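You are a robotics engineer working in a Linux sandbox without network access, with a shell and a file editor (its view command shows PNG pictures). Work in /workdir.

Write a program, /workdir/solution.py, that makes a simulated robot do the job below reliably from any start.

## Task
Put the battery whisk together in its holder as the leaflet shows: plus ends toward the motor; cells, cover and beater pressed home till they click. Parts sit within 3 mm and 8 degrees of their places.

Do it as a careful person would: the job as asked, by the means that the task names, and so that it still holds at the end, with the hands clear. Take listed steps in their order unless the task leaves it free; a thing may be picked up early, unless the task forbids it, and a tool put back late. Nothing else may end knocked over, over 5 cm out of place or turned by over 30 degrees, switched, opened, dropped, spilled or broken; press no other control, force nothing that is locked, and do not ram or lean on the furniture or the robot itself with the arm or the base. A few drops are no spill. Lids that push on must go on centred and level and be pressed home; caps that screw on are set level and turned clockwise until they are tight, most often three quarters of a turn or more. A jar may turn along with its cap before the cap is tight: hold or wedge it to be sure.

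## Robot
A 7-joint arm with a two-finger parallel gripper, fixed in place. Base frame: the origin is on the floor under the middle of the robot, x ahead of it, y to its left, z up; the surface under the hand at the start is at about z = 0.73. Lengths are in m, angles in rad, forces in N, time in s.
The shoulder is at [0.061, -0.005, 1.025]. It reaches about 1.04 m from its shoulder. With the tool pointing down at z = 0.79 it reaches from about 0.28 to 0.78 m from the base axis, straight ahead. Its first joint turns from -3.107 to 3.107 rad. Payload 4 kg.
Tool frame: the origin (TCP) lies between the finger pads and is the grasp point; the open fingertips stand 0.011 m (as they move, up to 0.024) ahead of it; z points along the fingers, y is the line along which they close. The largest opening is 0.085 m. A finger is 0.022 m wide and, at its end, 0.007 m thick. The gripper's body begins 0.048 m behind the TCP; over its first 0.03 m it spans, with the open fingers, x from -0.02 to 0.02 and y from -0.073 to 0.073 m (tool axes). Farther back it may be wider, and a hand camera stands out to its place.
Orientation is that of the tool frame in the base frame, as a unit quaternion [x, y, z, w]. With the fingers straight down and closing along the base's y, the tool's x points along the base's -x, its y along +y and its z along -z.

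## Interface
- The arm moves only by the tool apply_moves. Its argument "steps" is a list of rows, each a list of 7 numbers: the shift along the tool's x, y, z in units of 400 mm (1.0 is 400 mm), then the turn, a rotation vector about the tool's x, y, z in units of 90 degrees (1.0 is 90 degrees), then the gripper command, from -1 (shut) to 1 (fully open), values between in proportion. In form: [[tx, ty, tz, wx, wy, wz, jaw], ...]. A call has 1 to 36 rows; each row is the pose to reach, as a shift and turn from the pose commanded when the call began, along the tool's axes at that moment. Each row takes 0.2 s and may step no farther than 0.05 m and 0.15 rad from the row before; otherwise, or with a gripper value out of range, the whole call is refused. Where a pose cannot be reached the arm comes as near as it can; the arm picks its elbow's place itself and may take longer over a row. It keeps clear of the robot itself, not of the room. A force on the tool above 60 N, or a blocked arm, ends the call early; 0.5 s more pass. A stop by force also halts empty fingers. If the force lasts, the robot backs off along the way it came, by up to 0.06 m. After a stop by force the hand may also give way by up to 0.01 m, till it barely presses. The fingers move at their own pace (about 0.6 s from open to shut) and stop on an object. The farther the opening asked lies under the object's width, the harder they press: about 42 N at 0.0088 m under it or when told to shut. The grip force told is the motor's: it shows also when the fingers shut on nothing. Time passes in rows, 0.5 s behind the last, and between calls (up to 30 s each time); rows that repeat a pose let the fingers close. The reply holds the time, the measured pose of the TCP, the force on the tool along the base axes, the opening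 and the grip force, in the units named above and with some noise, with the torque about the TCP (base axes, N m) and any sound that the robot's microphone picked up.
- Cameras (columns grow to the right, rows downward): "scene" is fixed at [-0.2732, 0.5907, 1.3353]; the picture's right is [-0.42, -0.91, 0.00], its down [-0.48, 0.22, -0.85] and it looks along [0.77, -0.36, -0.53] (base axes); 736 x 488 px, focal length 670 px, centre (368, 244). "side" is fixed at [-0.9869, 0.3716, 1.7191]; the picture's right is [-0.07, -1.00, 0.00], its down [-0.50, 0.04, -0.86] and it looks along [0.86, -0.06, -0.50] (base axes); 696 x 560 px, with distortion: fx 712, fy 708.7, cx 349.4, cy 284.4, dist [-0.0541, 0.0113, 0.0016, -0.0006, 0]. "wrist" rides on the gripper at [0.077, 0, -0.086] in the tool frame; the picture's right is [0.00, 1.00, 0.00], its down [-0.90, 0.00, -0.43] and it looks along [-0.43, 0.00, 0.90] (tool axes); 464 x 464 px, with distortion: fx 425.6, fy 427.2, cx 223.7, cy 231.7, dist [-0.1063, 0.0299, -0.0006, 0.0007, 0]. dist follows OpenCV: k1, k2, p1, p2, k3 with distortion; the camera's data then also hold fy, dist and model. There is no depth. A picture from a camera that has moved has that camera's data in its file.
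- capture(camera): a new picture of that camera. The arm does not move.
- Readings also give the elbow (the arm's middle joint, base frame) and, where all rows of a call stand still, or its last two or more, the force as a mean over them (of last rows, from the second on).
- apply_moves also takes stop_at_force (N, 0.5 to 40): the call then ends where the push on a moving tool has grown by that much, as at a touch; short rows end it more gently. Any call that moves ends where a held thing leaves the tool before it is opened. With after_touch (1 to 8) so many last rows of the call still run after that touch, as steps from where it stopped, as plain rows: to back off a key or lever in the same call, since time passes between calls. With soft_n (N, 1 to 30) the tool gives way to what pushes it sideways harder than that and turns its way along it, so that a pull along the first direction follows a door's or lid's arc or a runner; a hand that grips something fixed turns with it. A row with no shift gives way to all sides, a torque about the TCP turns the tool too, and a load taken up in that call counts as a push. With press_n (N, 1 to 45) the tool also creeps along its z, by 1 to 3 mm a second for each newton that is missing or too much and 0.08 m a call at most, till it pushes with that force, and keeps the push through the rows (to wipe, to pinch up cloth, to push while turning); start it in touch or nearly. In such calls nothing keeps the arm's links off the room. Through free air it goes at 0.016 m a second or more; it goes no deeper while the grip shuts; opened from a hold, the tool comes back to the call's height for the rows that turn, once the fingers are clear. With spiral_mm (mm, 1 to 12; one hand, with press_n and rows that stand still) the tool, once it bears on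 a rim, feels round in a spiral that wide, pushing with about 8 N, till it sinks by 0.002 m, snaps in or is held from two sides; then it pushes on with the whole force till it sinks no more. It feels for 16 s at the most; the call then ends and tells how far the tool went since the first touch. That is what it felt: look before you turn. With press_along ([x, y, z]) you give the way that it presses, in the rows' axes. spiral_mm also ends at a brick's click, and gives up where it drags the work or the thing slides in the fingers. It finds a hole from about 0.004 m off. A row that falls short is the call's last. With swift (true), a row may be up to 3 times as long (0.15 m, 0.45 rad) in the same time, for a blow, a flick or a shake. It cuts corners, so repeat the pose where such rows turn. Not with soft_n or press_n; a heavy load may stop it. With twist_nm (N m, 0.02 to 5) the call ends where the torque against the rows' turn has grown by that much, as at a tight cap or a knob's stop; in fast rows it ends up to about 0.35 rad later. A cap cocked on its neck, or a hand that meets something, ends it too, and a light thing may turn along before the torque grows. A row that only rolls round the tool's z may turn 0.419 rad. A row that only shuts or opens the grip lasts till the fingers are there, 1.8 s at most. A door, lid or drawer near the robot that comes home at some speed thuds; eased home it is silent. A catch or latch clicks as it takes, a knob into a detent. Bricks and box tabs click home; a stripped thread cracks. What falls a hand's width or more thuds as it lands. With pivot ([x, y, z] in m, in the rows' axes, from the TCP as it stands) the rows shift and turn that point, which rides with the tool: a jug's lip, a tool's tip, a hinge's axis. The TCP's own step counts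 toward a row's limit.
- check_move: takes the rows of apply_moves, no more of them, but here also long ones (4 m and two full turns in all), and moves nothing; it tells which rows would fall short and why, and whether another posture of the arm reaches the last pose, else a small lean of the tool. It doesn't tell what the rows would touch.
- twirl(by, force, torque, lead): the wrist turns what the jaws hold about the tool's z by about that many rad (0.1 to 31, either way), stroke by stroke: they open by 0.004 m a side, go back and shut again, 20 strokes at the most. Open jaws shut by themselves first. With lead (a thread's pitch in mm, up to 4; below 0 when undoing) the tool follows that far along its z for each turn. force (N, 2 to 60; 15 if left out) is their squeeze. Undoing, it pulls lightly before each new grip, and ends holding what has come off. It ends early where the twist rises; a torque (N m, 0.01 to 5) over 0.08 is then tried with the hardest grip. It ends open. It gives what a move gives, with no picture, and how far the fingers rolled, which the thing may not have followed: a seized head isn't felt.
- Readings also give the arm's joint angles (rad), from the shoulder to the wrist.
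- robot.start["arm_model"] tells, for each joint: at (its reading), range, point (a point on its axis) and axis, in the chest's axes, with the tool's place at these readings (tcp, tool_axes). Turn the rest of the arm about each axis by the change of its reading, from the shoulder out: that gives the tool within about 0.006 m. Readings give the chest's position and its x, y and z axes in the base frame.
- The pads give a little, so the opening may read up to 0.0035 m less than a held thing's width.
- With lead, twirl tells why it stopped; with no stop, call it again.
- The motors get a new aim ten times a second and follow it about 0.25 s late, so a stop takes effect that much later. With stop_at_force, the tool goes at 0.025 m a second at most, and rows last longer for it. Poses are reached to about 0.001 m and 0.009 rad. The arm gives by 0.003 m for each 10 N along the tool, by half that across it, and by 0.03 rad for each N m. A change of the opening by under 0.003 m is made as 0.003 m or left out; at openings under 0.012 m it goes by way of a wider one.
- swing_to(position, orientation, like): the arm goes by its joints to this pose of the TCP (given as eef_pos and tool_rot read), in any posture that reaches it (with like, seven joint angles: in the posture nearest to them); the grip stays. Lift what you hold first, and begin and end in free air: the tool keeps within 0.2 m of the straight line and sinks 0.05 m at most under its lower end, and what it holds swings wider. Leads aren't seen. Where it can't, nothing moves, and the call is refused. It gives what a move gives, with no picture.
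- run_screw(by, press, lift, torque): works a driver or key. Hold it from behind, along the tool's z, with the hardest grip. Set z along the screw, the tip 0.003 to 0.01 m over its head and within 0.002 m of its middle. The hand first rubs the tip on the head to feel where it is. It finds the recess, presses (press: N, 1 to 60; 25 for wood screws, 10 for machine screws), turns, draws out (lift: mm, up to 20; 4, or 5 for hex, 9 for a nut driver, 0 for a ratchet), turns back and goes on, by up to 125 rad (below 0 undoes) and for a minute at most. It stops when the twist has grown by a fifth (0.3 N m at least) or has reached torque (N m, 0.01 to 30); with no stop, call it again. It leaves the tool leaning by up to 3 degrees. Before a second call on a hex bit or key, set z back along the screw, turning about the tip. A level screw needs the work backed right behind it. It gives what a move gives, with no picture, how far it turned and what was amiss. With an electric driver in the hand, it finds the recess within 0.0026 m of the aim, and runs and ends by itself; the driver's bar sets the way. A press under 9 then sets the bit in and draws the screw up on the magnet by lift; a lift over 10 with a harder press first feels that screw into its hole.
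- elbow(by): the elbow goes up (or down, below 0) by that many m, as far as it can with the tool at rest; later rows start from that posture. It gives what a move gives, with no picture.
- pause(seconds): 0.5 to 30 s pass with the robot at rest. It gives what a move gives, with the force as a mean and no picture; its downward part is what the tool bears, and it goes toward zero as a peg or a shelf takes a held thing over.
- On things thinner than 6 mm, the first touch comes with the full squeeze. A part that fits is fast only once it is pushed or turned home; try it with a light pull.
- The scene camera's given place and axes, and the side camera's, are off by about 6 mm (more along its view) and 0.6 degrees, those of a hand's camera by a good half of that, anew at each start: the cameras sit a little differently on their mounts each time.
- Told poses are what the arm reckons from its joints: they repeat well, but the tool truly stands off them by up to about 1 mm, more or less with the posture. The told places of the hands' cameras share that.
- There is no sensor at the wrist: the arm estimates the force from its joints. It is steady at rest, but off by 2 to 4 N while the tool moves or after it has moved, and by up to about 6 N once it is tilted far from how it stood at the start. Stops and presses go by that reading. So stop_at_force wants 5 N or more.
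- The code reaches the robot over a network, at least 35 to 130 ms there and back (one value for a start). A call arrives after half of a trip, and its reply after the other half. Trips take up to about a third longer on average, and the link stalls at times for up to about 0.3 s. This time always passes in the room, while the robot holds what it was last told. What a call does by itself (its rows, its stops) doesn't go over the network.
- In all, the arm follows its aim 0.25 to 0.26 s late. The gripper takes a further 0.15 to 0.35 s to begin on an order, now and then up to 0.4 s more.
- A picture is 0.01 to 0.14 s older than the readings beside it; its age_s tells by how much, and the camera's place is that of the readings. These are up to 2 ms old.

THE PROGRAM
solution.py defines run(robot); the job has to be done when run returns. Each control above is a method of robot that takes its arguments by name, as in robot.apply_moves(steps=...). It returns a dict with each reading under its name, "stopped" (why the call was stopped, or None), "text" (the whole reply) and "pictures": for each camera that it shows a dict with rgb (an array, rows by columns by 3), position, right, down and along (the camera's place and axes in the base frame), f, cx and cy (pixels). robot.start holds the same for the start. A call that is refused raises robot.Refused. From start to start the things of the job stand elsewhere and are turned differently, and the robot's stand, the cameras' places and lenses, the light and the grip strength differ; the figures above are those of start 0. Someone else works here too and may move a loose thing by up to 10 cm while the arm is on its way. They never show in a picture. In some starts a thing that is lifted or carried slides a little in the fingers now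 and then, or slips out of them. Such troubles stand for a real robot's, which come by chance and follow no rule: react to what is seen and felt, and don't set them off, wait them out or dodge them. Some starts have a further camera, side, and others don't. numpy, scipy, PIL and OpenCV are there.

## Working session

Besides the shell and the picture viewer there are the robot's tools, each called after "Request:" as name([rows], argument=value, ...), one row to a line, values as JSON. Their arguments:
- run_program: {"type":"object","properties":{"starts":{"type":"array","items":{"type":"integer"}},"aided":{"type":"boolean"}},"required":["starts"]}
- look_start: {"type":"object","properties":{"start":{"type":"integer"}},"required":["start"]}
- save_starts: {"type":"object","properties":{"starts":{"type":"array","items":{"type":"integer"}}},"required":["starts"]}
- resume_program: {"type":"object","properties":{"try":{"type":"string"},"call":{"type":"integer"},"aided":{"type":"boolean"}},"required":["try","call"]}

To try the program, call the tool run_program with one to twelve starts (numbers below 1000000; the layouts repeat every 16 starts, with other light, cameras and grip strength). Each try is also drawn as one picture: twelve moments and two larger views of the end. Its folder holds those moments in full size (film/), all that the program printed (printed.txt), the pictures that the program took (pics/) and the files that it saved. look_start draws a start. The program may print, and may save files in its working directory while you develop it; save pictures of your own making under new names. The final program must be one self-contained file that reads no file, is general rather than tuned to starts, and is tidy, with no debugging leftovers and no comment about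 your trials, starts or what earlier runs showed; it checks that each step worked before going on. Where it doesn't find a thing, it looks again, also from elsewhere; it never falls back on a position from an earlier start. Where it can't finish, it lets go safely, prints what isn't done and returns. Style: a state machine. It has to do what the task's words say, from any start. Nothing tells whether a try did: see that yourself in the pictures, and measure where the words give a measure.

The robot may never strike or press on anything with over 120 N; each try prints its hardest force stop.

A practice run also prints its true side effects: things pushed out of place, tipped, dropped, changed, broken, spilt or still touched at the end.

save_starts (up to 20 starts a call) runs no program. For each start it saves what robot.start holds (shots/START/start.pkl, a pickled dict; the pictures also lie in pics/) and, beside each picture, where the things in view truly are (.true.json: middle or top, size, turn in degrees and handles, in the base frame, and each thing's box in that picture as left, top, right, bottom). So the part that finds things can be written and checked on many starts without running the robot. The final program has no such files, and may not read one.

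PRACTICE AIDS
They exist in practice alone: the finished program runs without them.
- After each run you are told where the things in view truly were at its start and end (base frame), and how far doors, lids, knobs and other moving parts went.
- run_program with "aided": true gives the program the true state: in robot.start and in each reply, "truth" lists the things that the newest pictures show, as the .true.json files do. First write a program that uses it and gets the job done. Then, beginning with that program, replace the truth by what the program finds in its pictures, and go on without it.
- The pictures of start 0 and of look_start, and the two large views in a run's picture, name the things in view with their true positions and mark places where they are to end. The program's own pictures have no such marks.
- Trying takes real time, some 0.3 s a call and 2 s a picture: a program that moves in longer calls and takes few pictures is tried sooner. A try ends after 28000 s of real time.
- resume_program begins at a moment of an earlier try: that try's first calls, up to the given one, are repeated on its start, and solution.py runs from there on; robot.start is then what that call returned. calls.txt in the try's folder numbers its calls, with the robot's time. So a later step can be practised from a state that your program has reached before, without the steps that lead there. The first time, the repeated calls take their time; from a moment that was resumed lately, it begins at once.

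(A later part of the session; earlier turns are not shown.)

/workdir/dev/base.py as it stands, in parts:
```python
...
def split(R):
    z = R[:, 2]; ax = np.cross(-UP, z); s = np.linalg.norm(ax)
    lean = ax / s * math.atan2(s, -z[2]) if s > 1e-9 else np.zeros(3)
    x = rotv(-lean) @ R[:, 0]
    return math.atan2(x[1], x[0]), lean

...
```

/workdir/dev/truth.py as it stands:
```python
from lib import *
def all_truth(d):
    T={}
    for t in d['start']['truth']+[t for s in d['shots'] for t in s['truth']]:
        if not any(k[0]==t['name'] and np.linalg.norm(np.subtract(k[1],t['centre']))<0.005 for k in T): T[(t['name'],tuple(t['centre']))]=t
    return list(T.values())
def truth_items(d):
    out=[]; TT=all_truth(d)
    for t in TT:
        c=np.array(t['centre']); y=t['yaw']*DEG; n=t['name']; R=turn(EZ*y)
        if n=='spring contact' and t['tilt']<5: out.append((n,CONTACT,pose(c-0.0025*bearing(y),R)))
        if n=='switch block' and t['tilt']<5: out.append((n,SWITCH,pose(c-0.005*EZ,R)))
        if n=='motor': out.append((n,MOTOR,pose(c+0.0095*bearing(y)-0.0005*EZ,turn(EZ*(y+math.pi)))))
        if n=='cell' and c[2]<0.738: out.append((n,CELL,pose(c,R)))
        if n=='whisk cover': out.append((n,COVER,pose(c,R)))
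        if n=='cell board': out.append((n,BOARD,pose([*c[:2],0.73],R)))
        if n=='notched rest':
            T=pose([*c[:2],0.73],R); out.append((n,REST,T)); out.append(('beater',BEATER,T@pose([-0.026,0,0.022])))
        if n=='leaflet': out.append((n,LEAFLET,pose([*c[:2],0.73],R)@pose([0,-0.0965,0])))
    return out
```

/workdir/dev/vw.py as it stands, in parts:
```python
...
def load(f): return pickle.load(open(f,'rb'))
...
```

Request:
run_program(starts=[108,109,110,111,112,113])

```text
start 108: the program ran to its end; ended at 478 s after 329 calls; force stops 0; side effects: none; picture: runs/026_start108/film.png
truly, at the start (base frame, m): spring contact middle [0.512, 0.185, 0.738], turned 35.0 degrees; switch block middle [0.518, 0.358, 0.742], turned -111.0 degrees; motor middle [0.572, 0.234, 0.738], turned 152.0 degrees; cell middle [0.365, 0.29, 0.737], turned -38.0 degrees; cell middle [0.308, 0.51, 0.737], turned -105.0 degrees; whisk cover middle [0.419, 0.576, 0.738], turned 21.0 degrees; beater middle [0.703, 0.278, 0.752], turned -171.0 degrees; cell board middle [0.426, 0.367, 0.737], turned -45.0 degrees; whisk shell middle [0.545, 0.409, 0.759], turned -45.0 degrees
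truly, at the end (base frame, m): spring contact middle [0.493, 0.461, 0.764], turned -45.0 degrees; switch block middle [0.576, 0.379, 0.768], turned 135.0 degrees; motor middle [0.598, 0.357, 0.764], turned 136.0 degrees; cell middle [0.516, 0.439, 0.763], turned -45.0 degrees; cell middle [0.552, 0.403, 0.763], turned -45.0 degrees; whisk cover middle [0.545, 0.409, 0.767], turned -45.0 degrees; beater middle [0.644, 0.312, 0.76], turned -152.0 degrees; notched rest middle [0.695, 0.295, 0.741], turned -67.0 degrees; whisk shell middle [0.545, 0.409, 0.759], turned -45.0 degrees; leaflet middle [0.748, 0.546, 0.863], turned -46.0 degrees; cell board middle [0.426, 0.367, 0.737], turned -45.0 degrees; mill hopper middle [0.905, 0.113, 0.751], turned 135.0 degrees; hopper cover middle [0.813, 0.021, 0.741], turned 135.0 degrees
The whisk is put together.

start 109: the program ran to its end; ended at 447 s after 314 calls; force stops 0; side effects: none; picture: runs/026_start109/film.png
truly, at the start (base frame, m): spring contact middle [0.524, 0.525, 0.738], turned 147.0 degrees; switch block middle [0.472, 0.236, 0.742], turned -100.0 degrees; motor middle [0.606, 0.306, 0.738], turned 152.0 degrees; cell middle [0.345, 0.337, 0.737], turned -16.0 degrees; cell middle [0.641, 0.192, 0.737], turned 67.0 degrees; whisk cover middle [0.462, 0.597, 0.739], turned 57.0 degrees; beater middle [0.588, 0.46, 0.752], turned -145.0 degrees; hopper cover middle [0.778, 0.057, 0.741], turned 135.0 degrees; grounds drawer middle [0.841, -0.021, 0.75], turned -45.0 degrees
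truly, at the end (base frame, m): spring contact middle [0.458, 0.497, 0.764], turned -45.0 degrees; switch block middle [0.541, 0.414, 0.768], turned 135.0 degrees; motor middle [0.563, 0.392, 0.764], turned 136.0 degrees; cell middle [0.48, 0.474, 0.763], turned -45.0 degrees; cell middle [0.516, 0.438, 0.763], turned -45.0 degrees; whisk cover middle [0.51, 0.445, 0.767], turned -45.0 degrees; beater middle [0.609, 0.348, 0.76], turned -154.0 degrees; whisk shell middle [0.51, 0.445, 0.759], turned -45.0 degrees; notched rest middle [0.573, 0.473, 0.741], turned -42.0 degrees; cell board middle [0.431, 0.361, 0.737], turned -45.0 degrees; leaflet middle [0.749, 0.586, 0.863], turned -45.0 degrees; mill hopper middle [0.87, 0.148, 0.751], turned 135.0 degrees; hopper cover middle [0.778, 0.057, 0.741], turned 135.0 degrees
The whisk is put together.

start 110: the program ran to its end; ended at 457 s after 315 calls; force stops 0; side effects: none; picture: runs/026_start110/film.png
truly, at the start (base frame, m): spring contact middle [0.507, -0.352, 0.738], turned 37.0 degrees; switch block middle [0.563, 0.014, 0.742], turned -156.0 degrees; motor middle [0.638, -0.338, 0.738], turned 72.0 degrees; cell middle [0.65, -0.002, 0.737], turned 113.0 degrees; cell middle [0.507, -0.185, 0.741], turned -11.0 degrees; whisk cover middle [0.768, -0.084, 0.738], turned 73.0 degrees; beater middle [0.791, -0.358, 0.752], turned 176.0 degrees; cell board middle [0.557, -0.184, 0.737], turned -83.0 degrees; whisk shell middle [0.675, -0.196, 0.759], turned -90.0 degrees
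truly, at the end (base frame, m): spring contact middle [0.675, -0.122, 0.764], turned -90.0 degrees; switch block middle [0.675, -0.239, 0.768], turned -90.0 degrees; motor middle [0.675, -0.271, 0.764], turned 90.0 degrees; cell middle [0.675, -0.154, 0.763], turned -90.0 degrees; cell middle [0.675, -0.205, 0.763], turned -90.0 degrees; whisk cover middle [0.675, -0.196, 0.767], turned -90.0 degrees; beater middle [0.675, -0.334, 0.759], turned 168.0 degrees; whisk shell middle [0.675, -0.196, 0.759], turned -90.0 degrees; notched rest middle [0.788, -0.339, 0.741], turned -82.0 degrees; cell board middle [0.557, -0.184, 0.737], turned -83.0 degrees; leaflet middle [0.926, -0.201, 0.863], turned -91.0 degrees; mill hopper middle [0.72, -0.66, 0.751], turned 90.0 degrees; hopper cover middle [0.59, -0.66, 0.741], turned 90.0 degrees
The whisk is put together.

start 111: the program ran to its end; ended at 439 s after 300 calls; force stops 0; side effects: none; picture: runs/026_start111/film.png
truly, at the start (base frame, m): spring contact middle [0.464, 0.469, 0.738], turned -148.0 degrees; switch block middle [0.356, 0.339, 0.742], turned -178.0 degrees; motor middle [0.688, 0.246, 0.738], turned 157.0 degrees; cell middle [0.448, 0.403, 0.742], turned -118.0 degrees; cell middle [0.599, 0.136, 0.737], turned 130.0 degrees; whisk cover middle [0.568, 0.522, 0.738], turned -33.0 degrees; beater middle [0.737, 0.348, 0.752], turned -148.0 degrees
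truly, at the end (base frame, m): spring contact middle [0.529, 0.426, 0.764], turned -45.0 degrees; switch block middle [0.612, 0.343, 0.768], turned 134.0 degrees; motor middle [0.633, 0.321, 0.764], turned 135.0 degrees; cell middle [0.587, 0.368, 0.763], turned -45.0 degrees; cell middle [0.551, 0.404, 0.763], turned -45.0 degrees; whisk cover middle [0.581, 0.374, 0.767], turned -45.0 degrees; beater middle [0.678, 0.275, 0.759], turned -151.0 degrees; notched rest middle [0.723, 0.361, 0.741], turned -45.0 degrees; whisk shell middle [0.581, 0.374, 0.759], turned -45.0 degrees; cell board middle [0.502, 0.29, 0.737], turned -45.0 degrees; leaflet middle [0.834, 0.481, 0.863], turned -44.0 degrees; mill hopper middle [0.94, 0.078, 0.751], turned 135.0 degrees; hopper cover middle [0.849, -0.014, 0.741], turned 135.0 degrees
The whisk is put together.

start 112: the program ran to its end; ended at 553 s after 369 calls; force stops 0; side effects: none; picture: runs/026_start112/film.png
truly, at the start (base frame, m): spring contact middle [0.456, 0.53, 0.738], turned -67.0 degrees; switch block middle [0.431, 0.32, 0.736], turned 158.0 degrees; motor middle [0.578, 0.219, 0.738], turned 147.0 degrees; cell middle [0.379, 0.182, 0.737], turned -160.0 degrees; cell middle [0.422, 0.151, 0.737], turned 45.0 degrees; whisk cover middle [0.389, 0.525, 0.738], turned 133.0 degrees; beater middle [0.619, 0.334, 0.752], turned -141.0 degrees; cell board middle [0.357, 0.319, 0.737], turned -47.0 degrees; whisk shell middle [0.439, 0.374, 0.759], turned -45.0 degrees; lolly stick middle [0.021, 0.587, 0.789], turned -45.0 degrees; lolly stick middle [0.064, 0.629, 0.789], turned -45.0 degrees; lolly stick middle [0.106, 0.672, 0.789], turned -45.0 degrees; slotted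 block middle [0.032, 0.661, 0.759], turned -45.0 degrees
truly, at the end (base frame, m): spring contact middle [0.388, 0.426, 0.764], turned -45.0 degrees; switch block middle [0.47, 0.343, 0.768], turned 136.0 degrees; motor middle [0.492, 0.321, 0.764], turned 135.0 degrees; cell middle [0.41, 0.404, 0.763], turned -45.0 degrees; cell middle [0.446, 0.368, 0.763], turned -45.0 degrees; whisk cover middle [0.439, 0.374, 0.767], turned -45.0 degrees; beater middle [0.537, 0.276, 0.761], turned 154.0 degrees; notched rest middle [0.604, 0.346, 0.741], turned -38.0 degrees; whisk shell middle [0.439, 0.374, 0.759], turned -45.0 degrees; cell board middle [0.355, 0.326, 0.737], turned -48.0 degrees; leaflet middle [0.596, 0.582, 0.863], turned -43.0 degrees; mill hopper middle [0.799, 0.078, 0.751], turned 135.0 degrees; hopper cover middle [0.707, -0.014, 0.741], turned 135.0 degrees
The front cell has left the fingers; looking for it.
The whisk is put together.

start 113: the program ran to its end; ended at 455 s after 318 calls; force stops 0; side effects: none; picture: runs/026_start113/film.png
truly, at the start (base frame, m): spring contact middle [0.501, 0.28, 0.738], turned 76.0 degrees; switch block middle [0.673, 0.292, 0.742], turned 148.0 degrees; motor middle [0.594, 0.178, 0.738], turned 176.0 degrees; cell middle [0.457, 0.565, 0.737], turned 66.0 degrees; cell middle [0.687, 0.113, 0.737], turned -5.0 degrees; whisk cover middle [0.476, 0.48, 0.738], turned 131.0 degrees; beater middle [0.703, 0.435, 0.752], turned -134.0 degrees
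truly, at the end (base frame, m): spring contact middle [0.529, 0.496, 0.764], turned -45.0 degrees; switch block middle [0.611, 0.413, 0.768], turned 134.0 degrees; motor middle [0.633, 0.392, 0.764], turned 135.0 degrees; cell middle [0.587, 0.438, 0.763], turned -45.0 degrees; cell middle [0.551, 0.474, 0.763], turned -45.0 degrees; whisk cover middle [0.58, 0.445, 0.767], turned -45.0 degrees; beater middle [0.678, 0.346, 0.759], turned -145.0 degrees; whisk shell middle [0.58, 0.445, 0.759], turned -45.0 degrees; notched rest middle [0.686, 0.445, 0.741], turned -31.0 degrees; cell board middle [0.502, 0.361, 0.737], turned -45.0 degrees; leaflet middle [0.823, 0.528, 0.863], turned -49.0 degrees; mill hopper middle [0.94, 0.148, 0.751], turned 135.0 degrees; hopper cover middle [0.849, 0.057, 0.741], turned 135.0 degrees
The whisk is put together.
```

View /workdir/runs/026_start112/film.png

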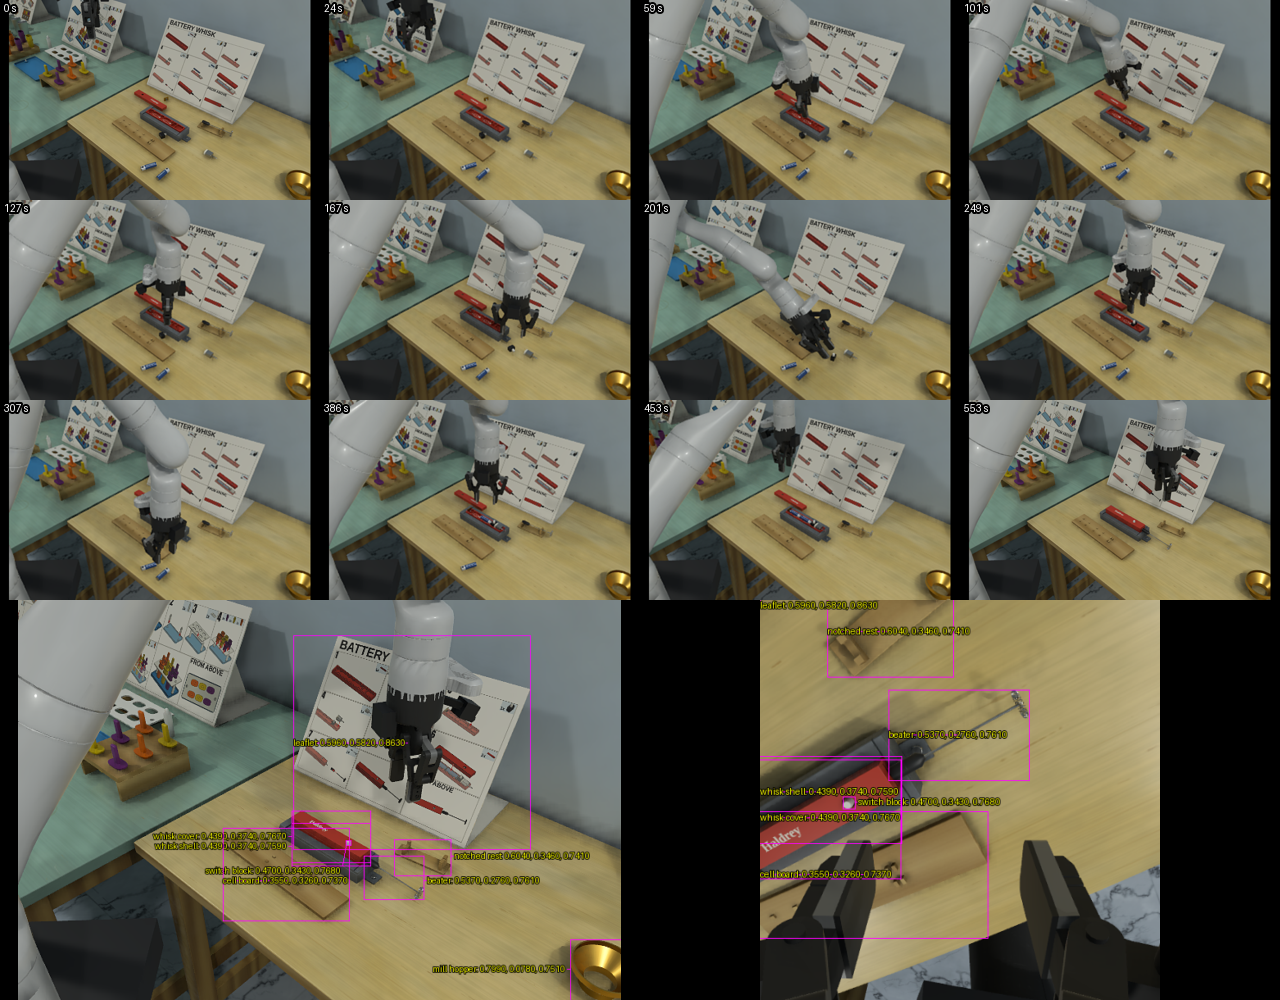

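```bash
cd /workdir && ls runs/026_start112 runs/026_start112/film; ls runs/026_start112/pics | wc -l; head -c 1500 runs/026_start112/calls.txt; echo; for s in 108 109 110 111 112 113; do echo $s; grep -i -E "snap|click|thud|stopped|left|crack" runs/026_start$s/calls.txt | cut -c1-220 | head -20; done
```

```text
runs/026_start112:
calls.txt
film
film.png
pics
printed.txt
solution.py

runs/026_start112/film:
00_0s.png
01_24s.png
02_59s.png
03_101s.png
04_127s.png
05_167s.png
06_201s.png
07_249s.png
08_307s.png
09_386s.png
10_453s.png
11_553s.png
140
1 0.1 s capture
2 2.7 s apply_moves
3 3.5 s apply_moves
4 3.6 s capture
5 6.7 s apply_moves
6 8.2 s apply_moves
7 8.3 s capture
8 10.2 s apply_moves
9 11.0 s apply_moves
10 11.1 s capture
11 12.9 s apply_moves
12 13.7 s apply_moves
13 13.8 s capture
14 15.6 s apply_moves
15 16.4 s apply_moves
16 16.5 s capture
17 18.3 s apply_moves
18 19.1 s apply_moves
19 19.2 s capture
20 21.0 s apply_moves
21 21.8 s apply_moves
22 22.1 s capture
23 24.1 s apply_moves
24 24.9 s apply_moves
25 25.0 s capture
26 26.8 s apply_moves
27 27.6 s apply_moves
28 27.7 s capture
29 41.7 s apply_moves
30 44.7 s apply_moves
31 45.5 s apply_moves
32 45.6 s capture
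33 50.4 s apply_moves
34 51.2 s apply_moves
35 51.3 s capture
36 53.8 s apply_moves
37 54.6 s apply_moves
38 54.7 s capture
39 59.4 s apply_moves
40 60.2 s apply_moves
41 60.3 s capture
42 83.9 s apply_moves
43 84.7 s apply_moves
44 84.8 s capture
45 88.7 s apply_moves
46 89.5 s apply_moves
47 89.6 s capture
48 93.7 s apply_moves
49 95.6 s apply_moves
50 96.4 s apply_moves
51 96.5 s capture
52 98.4 s apply_moves
53 99.2 s apply_moves
54 100.9 s apply_moves
55 102.1 s apply_moves
56 103.5 s apply_moves
57 105.1 s apply_moves
58 106.1 s apply_moves
59 106.2 s capture
60 107.5 s apply_moves
61 108.5 s apply_moves
62 109.6 s apply_moves
63 110.4 s apply_moves
64 111.2 s apply_moves
65 113.0 s apply_moves
66 114.2 s apply_moves
67 115.2 s apply_moves
68 117.0 s apply_moves
69 118.4 s apply_moves
70 119.2 s apply_moves
71 119.3 s capture
72 123.9 s a
108
109
110
111
112
113
```

```bash
cd /workdir && ls runs/026_start112/pics | head -5; cat > dev/sheet.py <<'EOF'
import sys,glob,cv2,numpy as np
run,a,b,cols,size=sys.argv[1],int(sys.argv[2]),int(sys.argv[3]),int(sys.argv[4]),int(sys.argv[5])
fs=sorted(glob.glob(f'/workdir/runs/{run.replace("_","_start")}/pics/*wrist*.png'))[a:b]
ims=[]
for i,f in enumerate(fs):
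    im=cv2.resize(cv2.imread(f),(size,size),interpolation=cv2.INTER_AREA); cv2.putText(im,f'{a+i} '+f.split('/')[-1][:3],(3,14),0,0.45,(0,255,255),1); ims.append(im)
while len(ims)%cols: ims.append(ims[0]*0)
cv2.imwrite('/workdir/view/o.png',np.vstack([np.hstack(ims[k:k+cols]) for k in range(0,len(ims),cols)]))
EOF
python3 dev/sheet.py 026_112 18 48 6 240
```

```text
000_scene.json
000_scene.png
000_side.json
000_side.png
000_wrist.json
```

View /workdir/view/o.png

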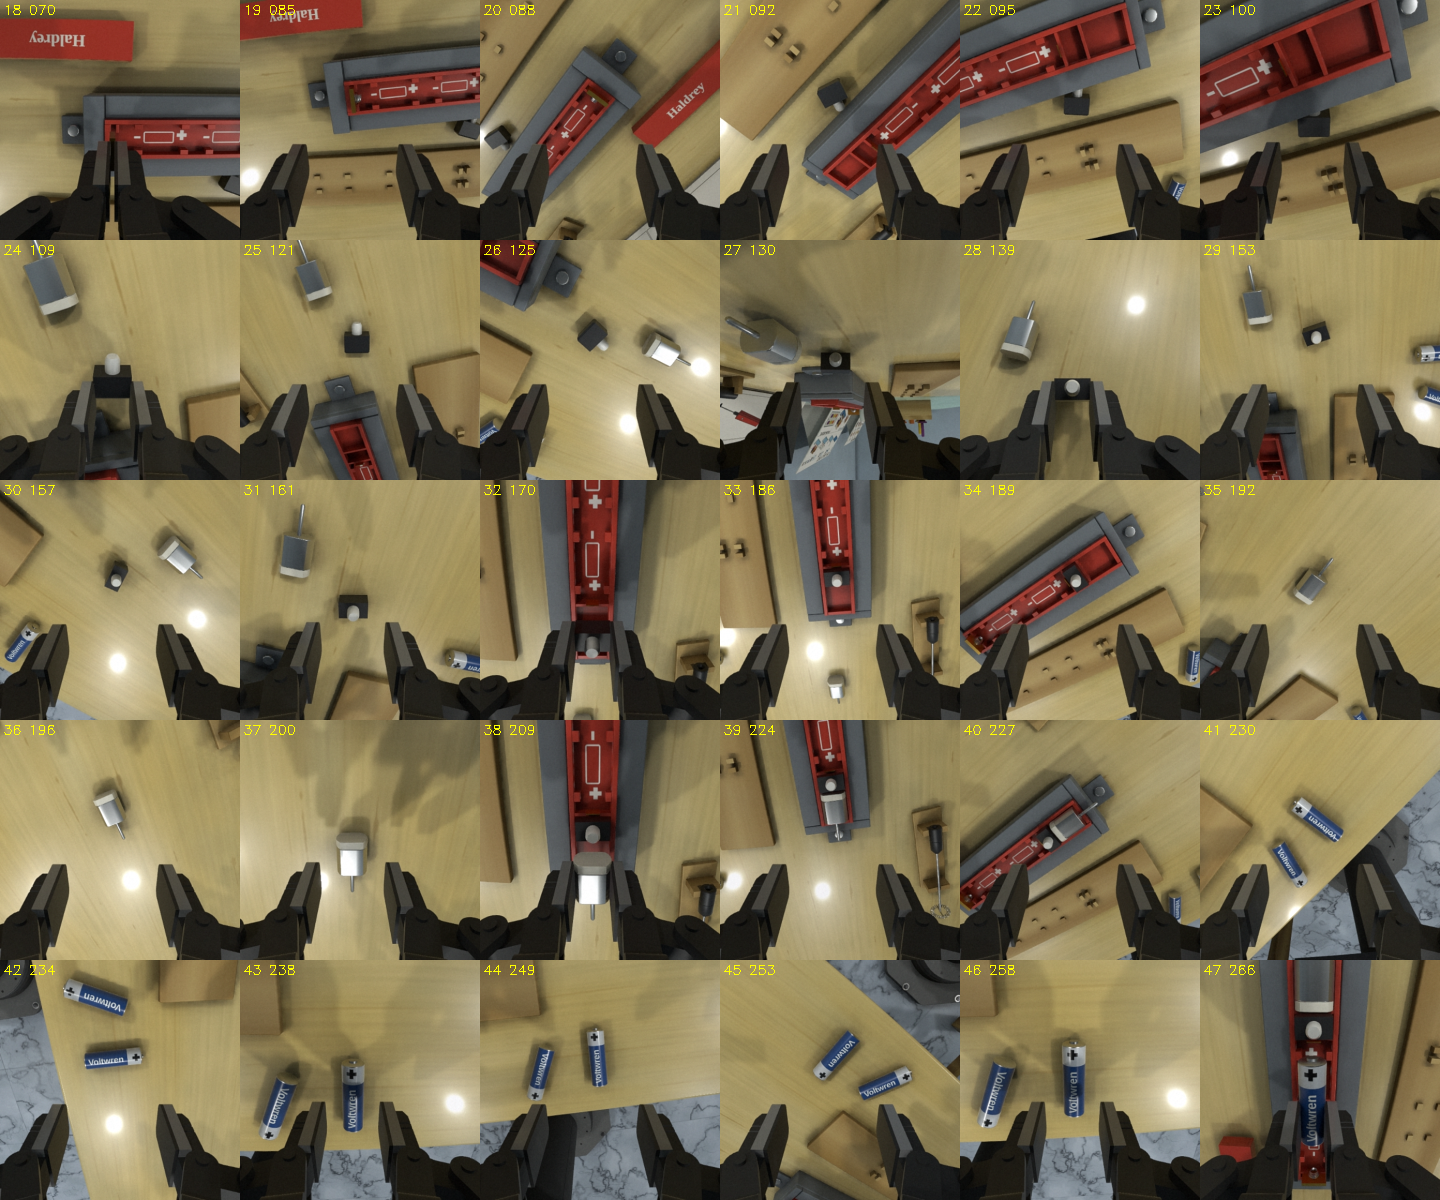

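```bash
cd /workdir && cat > dev/z9.py <<'EOF'
from w2 import *
for run in sorted(glob.glob('/workdir/runs/'+sys.argv[1])):
    try: d=load(run+'/data.pkl')
    except Exception: continue
    out=[]
    for name in ('cell board','notched rest'):
        seq=[(k,s['tag'],s['part'],np.array(t['centre'])) for k,s in enumerate(d['shots']) for t in s['truth'] if t['name']==name]
        for a,b in zip(seq,seq[1:]):
            if np.linalg.norm(a[3]-b[3])>0.0025: out.append('%s moved %.0f mm between %s and %s'%(name,np.linalg.norm(a[3]-b[3])*1000,a[:3],b[:3]))
    print(run[-12:],out)
EOF
./py dev/z9.py '02[0-5]_*'
```

```text
/020_start52 []
/021_start64 ["cell board moved 5 mm between (51, 'grip', 'switch block') and (52, 'park', 'switch block')"]
/021_start66 []
/021_start67 []
/021_start69 []
/021_start71 []
/021_start72 []
/022_start82 []
/022_start84 []
/022_start86 []
/022_start89 []
/022_start90 []
/022_start92 []
/023_start80 []
/023_start81 []
/023_start91 []
/023_start93 []
/023_start94 []
/023_start95 []
025_start101 []
025_start103 []
025_start104 []
025_start106 []
025_start107 []
/025_start99 []
```

```bash
cd /workdir && grep -A6 'GRIP switch' runs/021_start64/log.txt | cut -c1-200 | head -20; grep -A6 'GRIP switch' runs/023_start80/log.txt | cut -c1-200 | head -8
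```

```text
#277 s51 GRIP switch block
   plan ('cost 19.68 width 20 open 36 lean 8', [10.0, 0.0, 23.1], [-1.0, 0.0, 0.0], 'graze', 'bite 0.66')
   hover [-0.5 -0.1 0.0 | 0.0 0.0 0.3]
   arrived True [-0.3 0.0 0.4 | 0.1 -0.2 0.0]
   gap (0.02, 33.2, array([0.3, 0.1, 2.1]))
#285 s52 PARK switch block
   load 2.20 [0.1 0.0 0.2 | -0.0 0.6 0.0] 1.47 [-4.3 -0.0 6.8 | -0.0 -3.7 0.0] gap 0.02
--
#306 s55 GRIP switch block
   plan ('cost 12.28 width 20 open 36 lean 45', [-1.2, 0.0, 24.9], [0.0, 0.0, 1.0], 'graze', 'bite 0.94')
   hover [0.2 0.1 0.0 | -0.0 -0.0 0.2]
   arrived True [-0.2 -0.1 0.6 | 0.1 -0.2 -0.1]
   gap (0.0205, 32.2, array([-2.5, -0.2,  2.4]))
#314 s56 PARK switch block
   load 1.65 [0.2 -0.0 -0.1 | -0.0 -0.3 0.0] 1.22 [-5.2 -0.0 8.5 | -0.0 -12.6 0.0] gap 0.0205
--
#335 s59 GRIP switch block
   plan ('cost 0.03 width 20 open 36 lean 0', [0.0, 0.0, 24.3], None, '', 'bite 1.00')
   hover [-0.4 0.0 -0.0 | -0.0 0.0 0.0]
   arrived True [0.3 -0.1 -0.1 | -0.1 -0.1 0.2]
#87 s24 GRIP switch block
   plan ('cost 19.68 width 20 open 24 lean 2', [1.2, 0.0, 22.8], [-1.0, 0.0, 0.0], '', 'bite 1.00')
   hover [-0.0 -0.1 0.0 | -0.0 0.0 0.0]
   arrived True [-0.1 -0.5 0.2 | -0.2 0.1 0.0]
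   gap (0.0203, 34.0, array([ 0.5, -2.2,  1.2]))
#95 s25 PARK switch block
   load 2.14 [-0.0 -0.1 -0.1 | 0.0 -0.6 -0.0] 1.31 [-5.6 0.0 6.9 | 0.0 -9.6 -0.0] gap 0.0203
--
```

Request:
run_program(starts=[114,115,116,117,118,119])

```text
start 114: the program ran to its end; ended at 477 s after 311 calls; force stops 0; side effects: none; picture: runs/027_start114/film.png
truly, at the start (base frame, m): spring contact middle [0.181, 0.391, 0.738], turned 140.0 degrees; switch block middle [0.465, 0.15, 0.742], turned 172.0 degrees; motor middle [0.585, 0.129, 0.738], turned 129.0 degrees; cell middle [0.502, 0.439, 0.737], turned -165.0 degrees; cell middle [0.561, 0.234, 0.737], turned -128.0 degrees; whisk cover middle [0.343, 0.546, 0.738], turned -166.0 degrees; beater middle [0.616, 0.304, 0.752], turned -146.0 degrees; lolly stick middle [0.021, 0.587, 0.789], turned -45.0 degrees; lolly stick middle [0.064, 0.629, 0.789], turned -45.0 degrees; lolly stick middle [0.106, 0.672, 0.789], turned -45.0 degrees; slotted block middle [0.032, 0.661, 0.759], turned -45.0 degrees; lolly stick middle [-0.042, 0.651, 0.789], turned -45.0 degrees; lolly stick middle [0.0, 0.693, 0.789], turned -45.0 degrees; lolly stick middle [0.042, 0.735, 0.789], turned -45.0 degrees; cell board middle [0.361, 0.29, 0.737], turned -45.0 degrees; whisk shell middle [0.439, 0.374, 0.759], turned -45.0 degrees
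truly, at the end (base frame, m): spring contact middle [0.388, 0.425, 0.764], turned -45.0 degrees; switch block middle [0.47, 0.343, 0.768], turned 135.0 degrees; motor middle [0.492, 0.321, 0.764], turned 135.0 degrees; cell middle [0.446, 0.368, 0.763], turned -45.0 degrees; cell middle [0.41, 0.404, 0.763], turned -45.0 degrees; whisk cover middle [0.439, 0.374, 0.767], turned -45.0 degrees; beater middle [0.537, 0.276, 0.76], turned 87.0 degrees; notched rest middle [0.602, 0.318, 0.741], turned -43.0 degrees; whisk shell middle [0.439, 0.374, 0.759], turned -45.0 degrees; cell board middle [0.361, 0.29, 0.737], turned -45.0 degrees; leaflet middle [0.66, 0.527, 0.863], turned -43.0 degrees; mill hopper middle [0.799, 0.078, 0.751], turned 135.0 degrees; hopper cover middle [0.707, -0.014, 0.741], turned 135.0 degrees
The whisk is put together.

start 115: the program ran to its end; ended at 450 s after 324 calls; force stops 0; side effects: none; picture: runs/027_start115/film.png
truly, at the start (base frame, m): spring contact middle [0.604, 0.449, 0.738], turned 61.0 degrees; switch block middle [0.586, 0.495, 0.742], turned -13.0 degrees; motor middle [0.59, 0.123, 0.738], turned 116.0 degrees; cell middle [0.677, 0.283, 0.737], turned 8.0 degrees; cell middle [0.409, 0.286, 0.737], turned -30.0 degrees; whisk cover middle [0.491, 0.545, 0.738], turned 30.0 degrees; beater middle [0.692, 0.393, 0.752], turned -136.0 degrees; lolly stick middle [0.163, 0.587, 0.789], turned -45.0 degrees; lolly stick middle [0.205, 0.629, 0.789], turned -45.0 degrees; cell board middle [0.502, 0.29, 0.737], turned -45.0 degrees; lolly stick middle [0.247, 0.672, 0.789], turned -45.0 degrees; whisk shell middle [0.581, 0.374, 0.759], turned -45.0 degrees
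truly, at the end (base frame, m): spring contact middle [0.529, 0.426, 0.764], turned -45.0 degrees; switch block middle [0.611, 0.343, 0.768], turned -45.0 degrees; motor middle [0.633, 0.321, 0.764], turned 135.0 degrees; cell middle [0.587, 0.367, 0.763], turned -45.0 degrees; cell middle [0.551, 0.403, 0.763], turned -45.0 degrees; whisk cover middle [0.581, 0.374, 0.767], turned -45.0 degrees; beater middle [0.678, 0.275, 0.76], turned 150.0 degrees; whisk shell middle [0.581, 0.374, 0.759], turned -45.0 degrees; notched rest middle [0.676, 0.404, 0.741], turned -33.0 degrees; cell board middle [0.502, 0.29, 0.737], turned -45.0 degrees; leaflet middle [0.81, 0.507, 0.863], turned -44.0 degrees; mill hopper middle [0.94, 0.078, 0.751], turned 135.0 degrees; hopper cover middle [0.849, -0.014, 0.741], turned 135.0 degrees
The whisk is put together.

start 116: the program ran to its end; ended at 506 s after 345 calls; force stops 0; side effects: none; picture: runs/027_start116/film.png
truly, at the start (base frame, m): spring contact middle [0.045, 0.714, 0.738], turned 115.0 degrees; switch block middle [-0.048, 0.575, 0.742], turned 39.0 degrees; motor middle [0.285, 0.518, 0.738], turned -131.0 degrees; cell middle [0.235, 0.573, 0.737], turned 94.0 degrees; cell middle [0.047, 0.464, 0.743], turned -97.0 degrees; whisk cover middle [0.053, 0.651, 0.738], turned 160.0 degrees; beater middle [0.269, 0.673, 0.752], turned -113.0 degrees; hopper cover middle [0.56, 0.49, 0.741], turned 180.0 degrees; cell board middle [0.028, 0.428, 0.737], turned -5.0 degrees
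truly, at the end (base frame, m): spring contact middle [0.024, 0.575, 0.764], turned 0.0 degrees; switch block middle [0.14, 0.575, 0.768], turned -179.0 degrees; motor middle [0.171, 0.574, 0.764], turned 179.0 degrees; cell middle [0.105, 0.575, 0.763], turned 0.0 degrees; cell middle [0.055, 0.575, 0.763], turned 0.0 degrees; whisk cover middle [0.096, 0.575, 0.767], turned 0.0 degrees; beater middle [0.235, 0.572, 0.76], turned 170.0 degrees; whisk shell middle [0.096, 0.575, 0.759], turned 0.0 degrees; notched rest middle [0.25, 0.676, 0.741], turned -10.0 degrees; leaflet middle [0.14, 0.839, 0.863], turned 0.0 degrees; cell board middle [0.028, 0.428, 0.737], turned -5.0 degrees; mill hopper middle [0.56, 0.62, 0.751], turned 180.0 degrees; hopper cover middle [0.56, 0.49, 0.741], turned 180.0 degrees
The whisk is put together.

start 117: the program ran to its end; ended at 434 s after 308 calls; force stops 0; side effects: none; picture: runs/027_start117/film.png
truly, at the start (base frame, m): spring contact middle [0.388, 0.331, 0.738], turned 166.0 degrees; switch block middle [0.349, 0.384, 0.742], turned 34.0 degrees; motor middle [0.502, 0.112, 0.738], turned 141.0 degrees; cell middle [0.493, 0.237, 0.737], turned 134.0 degrees; cell middle [0.566, 0.212, 0.737], turned 76.0 degrees; whisk cover middle [0.406, 0.577, 0.738], turned -51.0 degrees; beater middle [0.623, 0.302, 0.752], turned -150.0 degrees; cell board middle [0.361, 0.29, 0.737], turned -45.0 degrees; whisk shell middle [0.439, 0.374, 0.759], turned -45.0 degrees; lolly stick middle [0.021, 0.587, 0.789], turned -45.0 degrees; lolly stick middle [0.064, 0.629, 0.789], turned -45.0 degrees; lolly stick middle [0.106, 0.672, 0.789], turned -45.0 degrees; slotted block middle [0.032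, 0.661, 0.759], turned -45.0 degrees; lolly stick middle [-0.042, 0.651, 0.789], turned -45.0 degrees; lolly stick middle [0.0, 0.693, 0.789], turned -45.0 degrees; lolly stick middle [0.042, 0.735, 0.789], turned -45.0 degrees
truly, at the end (base frame, m): spring contact middle [0.387, 0.425, 0.764], turned -45.0 degrees; switch block middle [0.47, 0.343, 0.768], turned 135.0 degrees; motor middle [0.492, 0.321, 0.764], turned 135.0 degrees; cell middle [0.445, 0.367, 0.763], turned -45.0 degrees; cell middle [0.409, 0.403, 0.763], turned -45.0 degrees; whisk cover middle [0.439, 0.374, 0.767], turned -45.0 degrees; beater middle [0.536, 0.276, 0.76], turned 82.0 degrees; notched rest middle [0.61, 0.316, 0.741], turned -47.0 degrees; whisk shell middle [0.439, 0.374, 0.759], turned -45.0 degrees; cell board middle [0.361, 0.29, 0.737], turned -45.0 degrees; leaflet middle [0.657, 0.529, 0.863], turned -45.0 degrees; mill hopper middle [0.799, 0.078, 0.751], turned 135.0 degrees; hopper cover middle [0.707, -0.014, 0.741], turned 135.0 degrees
The whisk is put together.

start 118: the program ran to its end; ended at 532 s after 356 calls; force stops 0; side effects: none; picture: runs/027_start118/film.png
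truly, at the start (base frame, m): spring contact middle [0.719, 0.155, 0.738], turned 140.0 degrees; switch block middle [0.685, 0.285, 0.742], turned -87.0 degrees; motor middle [0.632, 0.212, 0.738], turned 120.0 degrees; cell middle [0.302, 0.428, 0.737], turned 74.0 degrees; cell middle [0.563, 0.245, 0.737], turned -37.0 degrees; whisk cover middle [0.494, 0.59, 0.738], turned 51.0 degrees; beater middle [0.667, 0.389, 0.752], turned -155.0 degrees; cell board middle [0.403, 0.391, 0.737], turned -65.0 degrees; whisk shell middle [0.545, 0.409, 0.759], turned -45.0 degrees
truly, at the end (base frame, m): spring contact middle [0.494, 0.461, 0.764], turned -45.0 degrees; switch block middle [0.576, 0.378, 0.768], turned -45.0 degrees; motor middle [0.598, 0.357, 0.764], turned 135.0 degrees; cell middle [0.516, 0.439, 0.763], turned -45.0 degrees; cell middle [0.552, 0.403, 0.763], turned -45.0 degrees; whisk cover middle [0.545, 0.41, 0.767], turned -45.0 degrees; beater middle [0.643, 0.312, 0.76], turned -175.0 degrees; notched rest middle [0.655, 0.404, 0.741], turned -52.0 degrees; whisk shell middle [0.545, 0.41, 0.759], turned -45.0 degrees; leaflet middle [0.811, 0.449, 0.863], turned -47.0 degrees; cell board middle [0.403, 0.391, 0.737], turned -65.0 degrees; mill hopper middle [0.905, 0.113, 0.751], turned 135.0 degrees; hopper cover middle [0.813, 0.021, 0.741], turned 135.0 degrees
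The whisk is put together.

start 119: the program ran to its end; ended at 435 s after 312 calls; force stops 0; side effects: none; picture: runs/027_start119/film.png
truly, at the start (base frame, m): spring contact middle [0.564, 0.168, 0.738], turned 170.0 degrees; switch block middle [0.573, 0.352, 0.742], turned 68.0 degrees; motor middle [0.542, 0.258, 0.738], turned 172.0 degrees; cell middle [0.489, 0.311, 0.737], turned -21.0 degrees; cell middle [0.479, 0.159, 0.737], turned 119.0 degrees; whisk cover middle [0.46, 0.552, 0.738], turned -50.0 degrees; beater middle [0.627, 0.403, 0.752], turned -141.0 degrees; cell board middle [0.361, 0.361, 0.737], turned -45.0 degrees; hopper cover middle [0.707, 0.057, 0.741], turned 135.0 degrees; whisk shell middle [0.439, 0.445, 0.759], turned -45.0 degrees
truly, at the end (base frame, m): spring contact middle [0.387, 0.496, 0.764], turned -45.0 degrees; switch block middle [0.469, 0.414, 0.768], turned 135.0 degrees; motor middle [0.491, 0.391, 0.764], turned 135.0 degrees; cell middle [0.445, 0.438, 0.763], turned -45.0 degrees; cell middle [0.409, 0.474, 0.763], turned -45.0 degrees; whisk cover middle [0.439, 0.445, 0.767], turned -45.0 degrees; beater middle [0.537, 0.347, 0.76], turned 87.0 degrees; notched rest middle [0.612, 0.415, 0.741], turned -39.0 degrees; whisk shell middle [0.439, 0.445, 0.759], turned -45.0 degrees; cell board middle [0.361, 0.361, 0.737], turned -45.0 degrees; leaflet middle [0.63, 0.6, 0.863], turned -45.0 degrees; mill hopper middle [0.799, 0.148, 0.751], turned 135.0 degrees; hopper cover middle [0.707, 0.057, 0.741], turned 135.0 degrees
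The whisk is put together.
```

```bash
cd /workdir && cat > dev/ends.py <<'EOF'
import sys,glob,cv2,numpy as np
ims=[]
for run in sorted(glob.glob('/workdir/runs/'+sys.argv[1])):
    fs=sorted(glob.glob(run+'/pics/*wrist*.png'))
    for f in (fs[-14],fs[-1]):
        im=cv2.resize(cv2.imread(f),(300,300),interpolation=cv2.INTER_AREA); cv2.putText(im,run.split('start')[-1],(3,16),0,0.55,(0,255,255),1); ims.append(im)
while len(ims)%6: ims.append(ims[0]*0)
cv2.imwrite('/workdir/view/o.png',np.vstack([np.hstack(ims[k:k+6]) for k in range(0,len(ims),6)]))
EOF
python3 dev/ends.py '02[67]_*'
```

```text
(no output)
```

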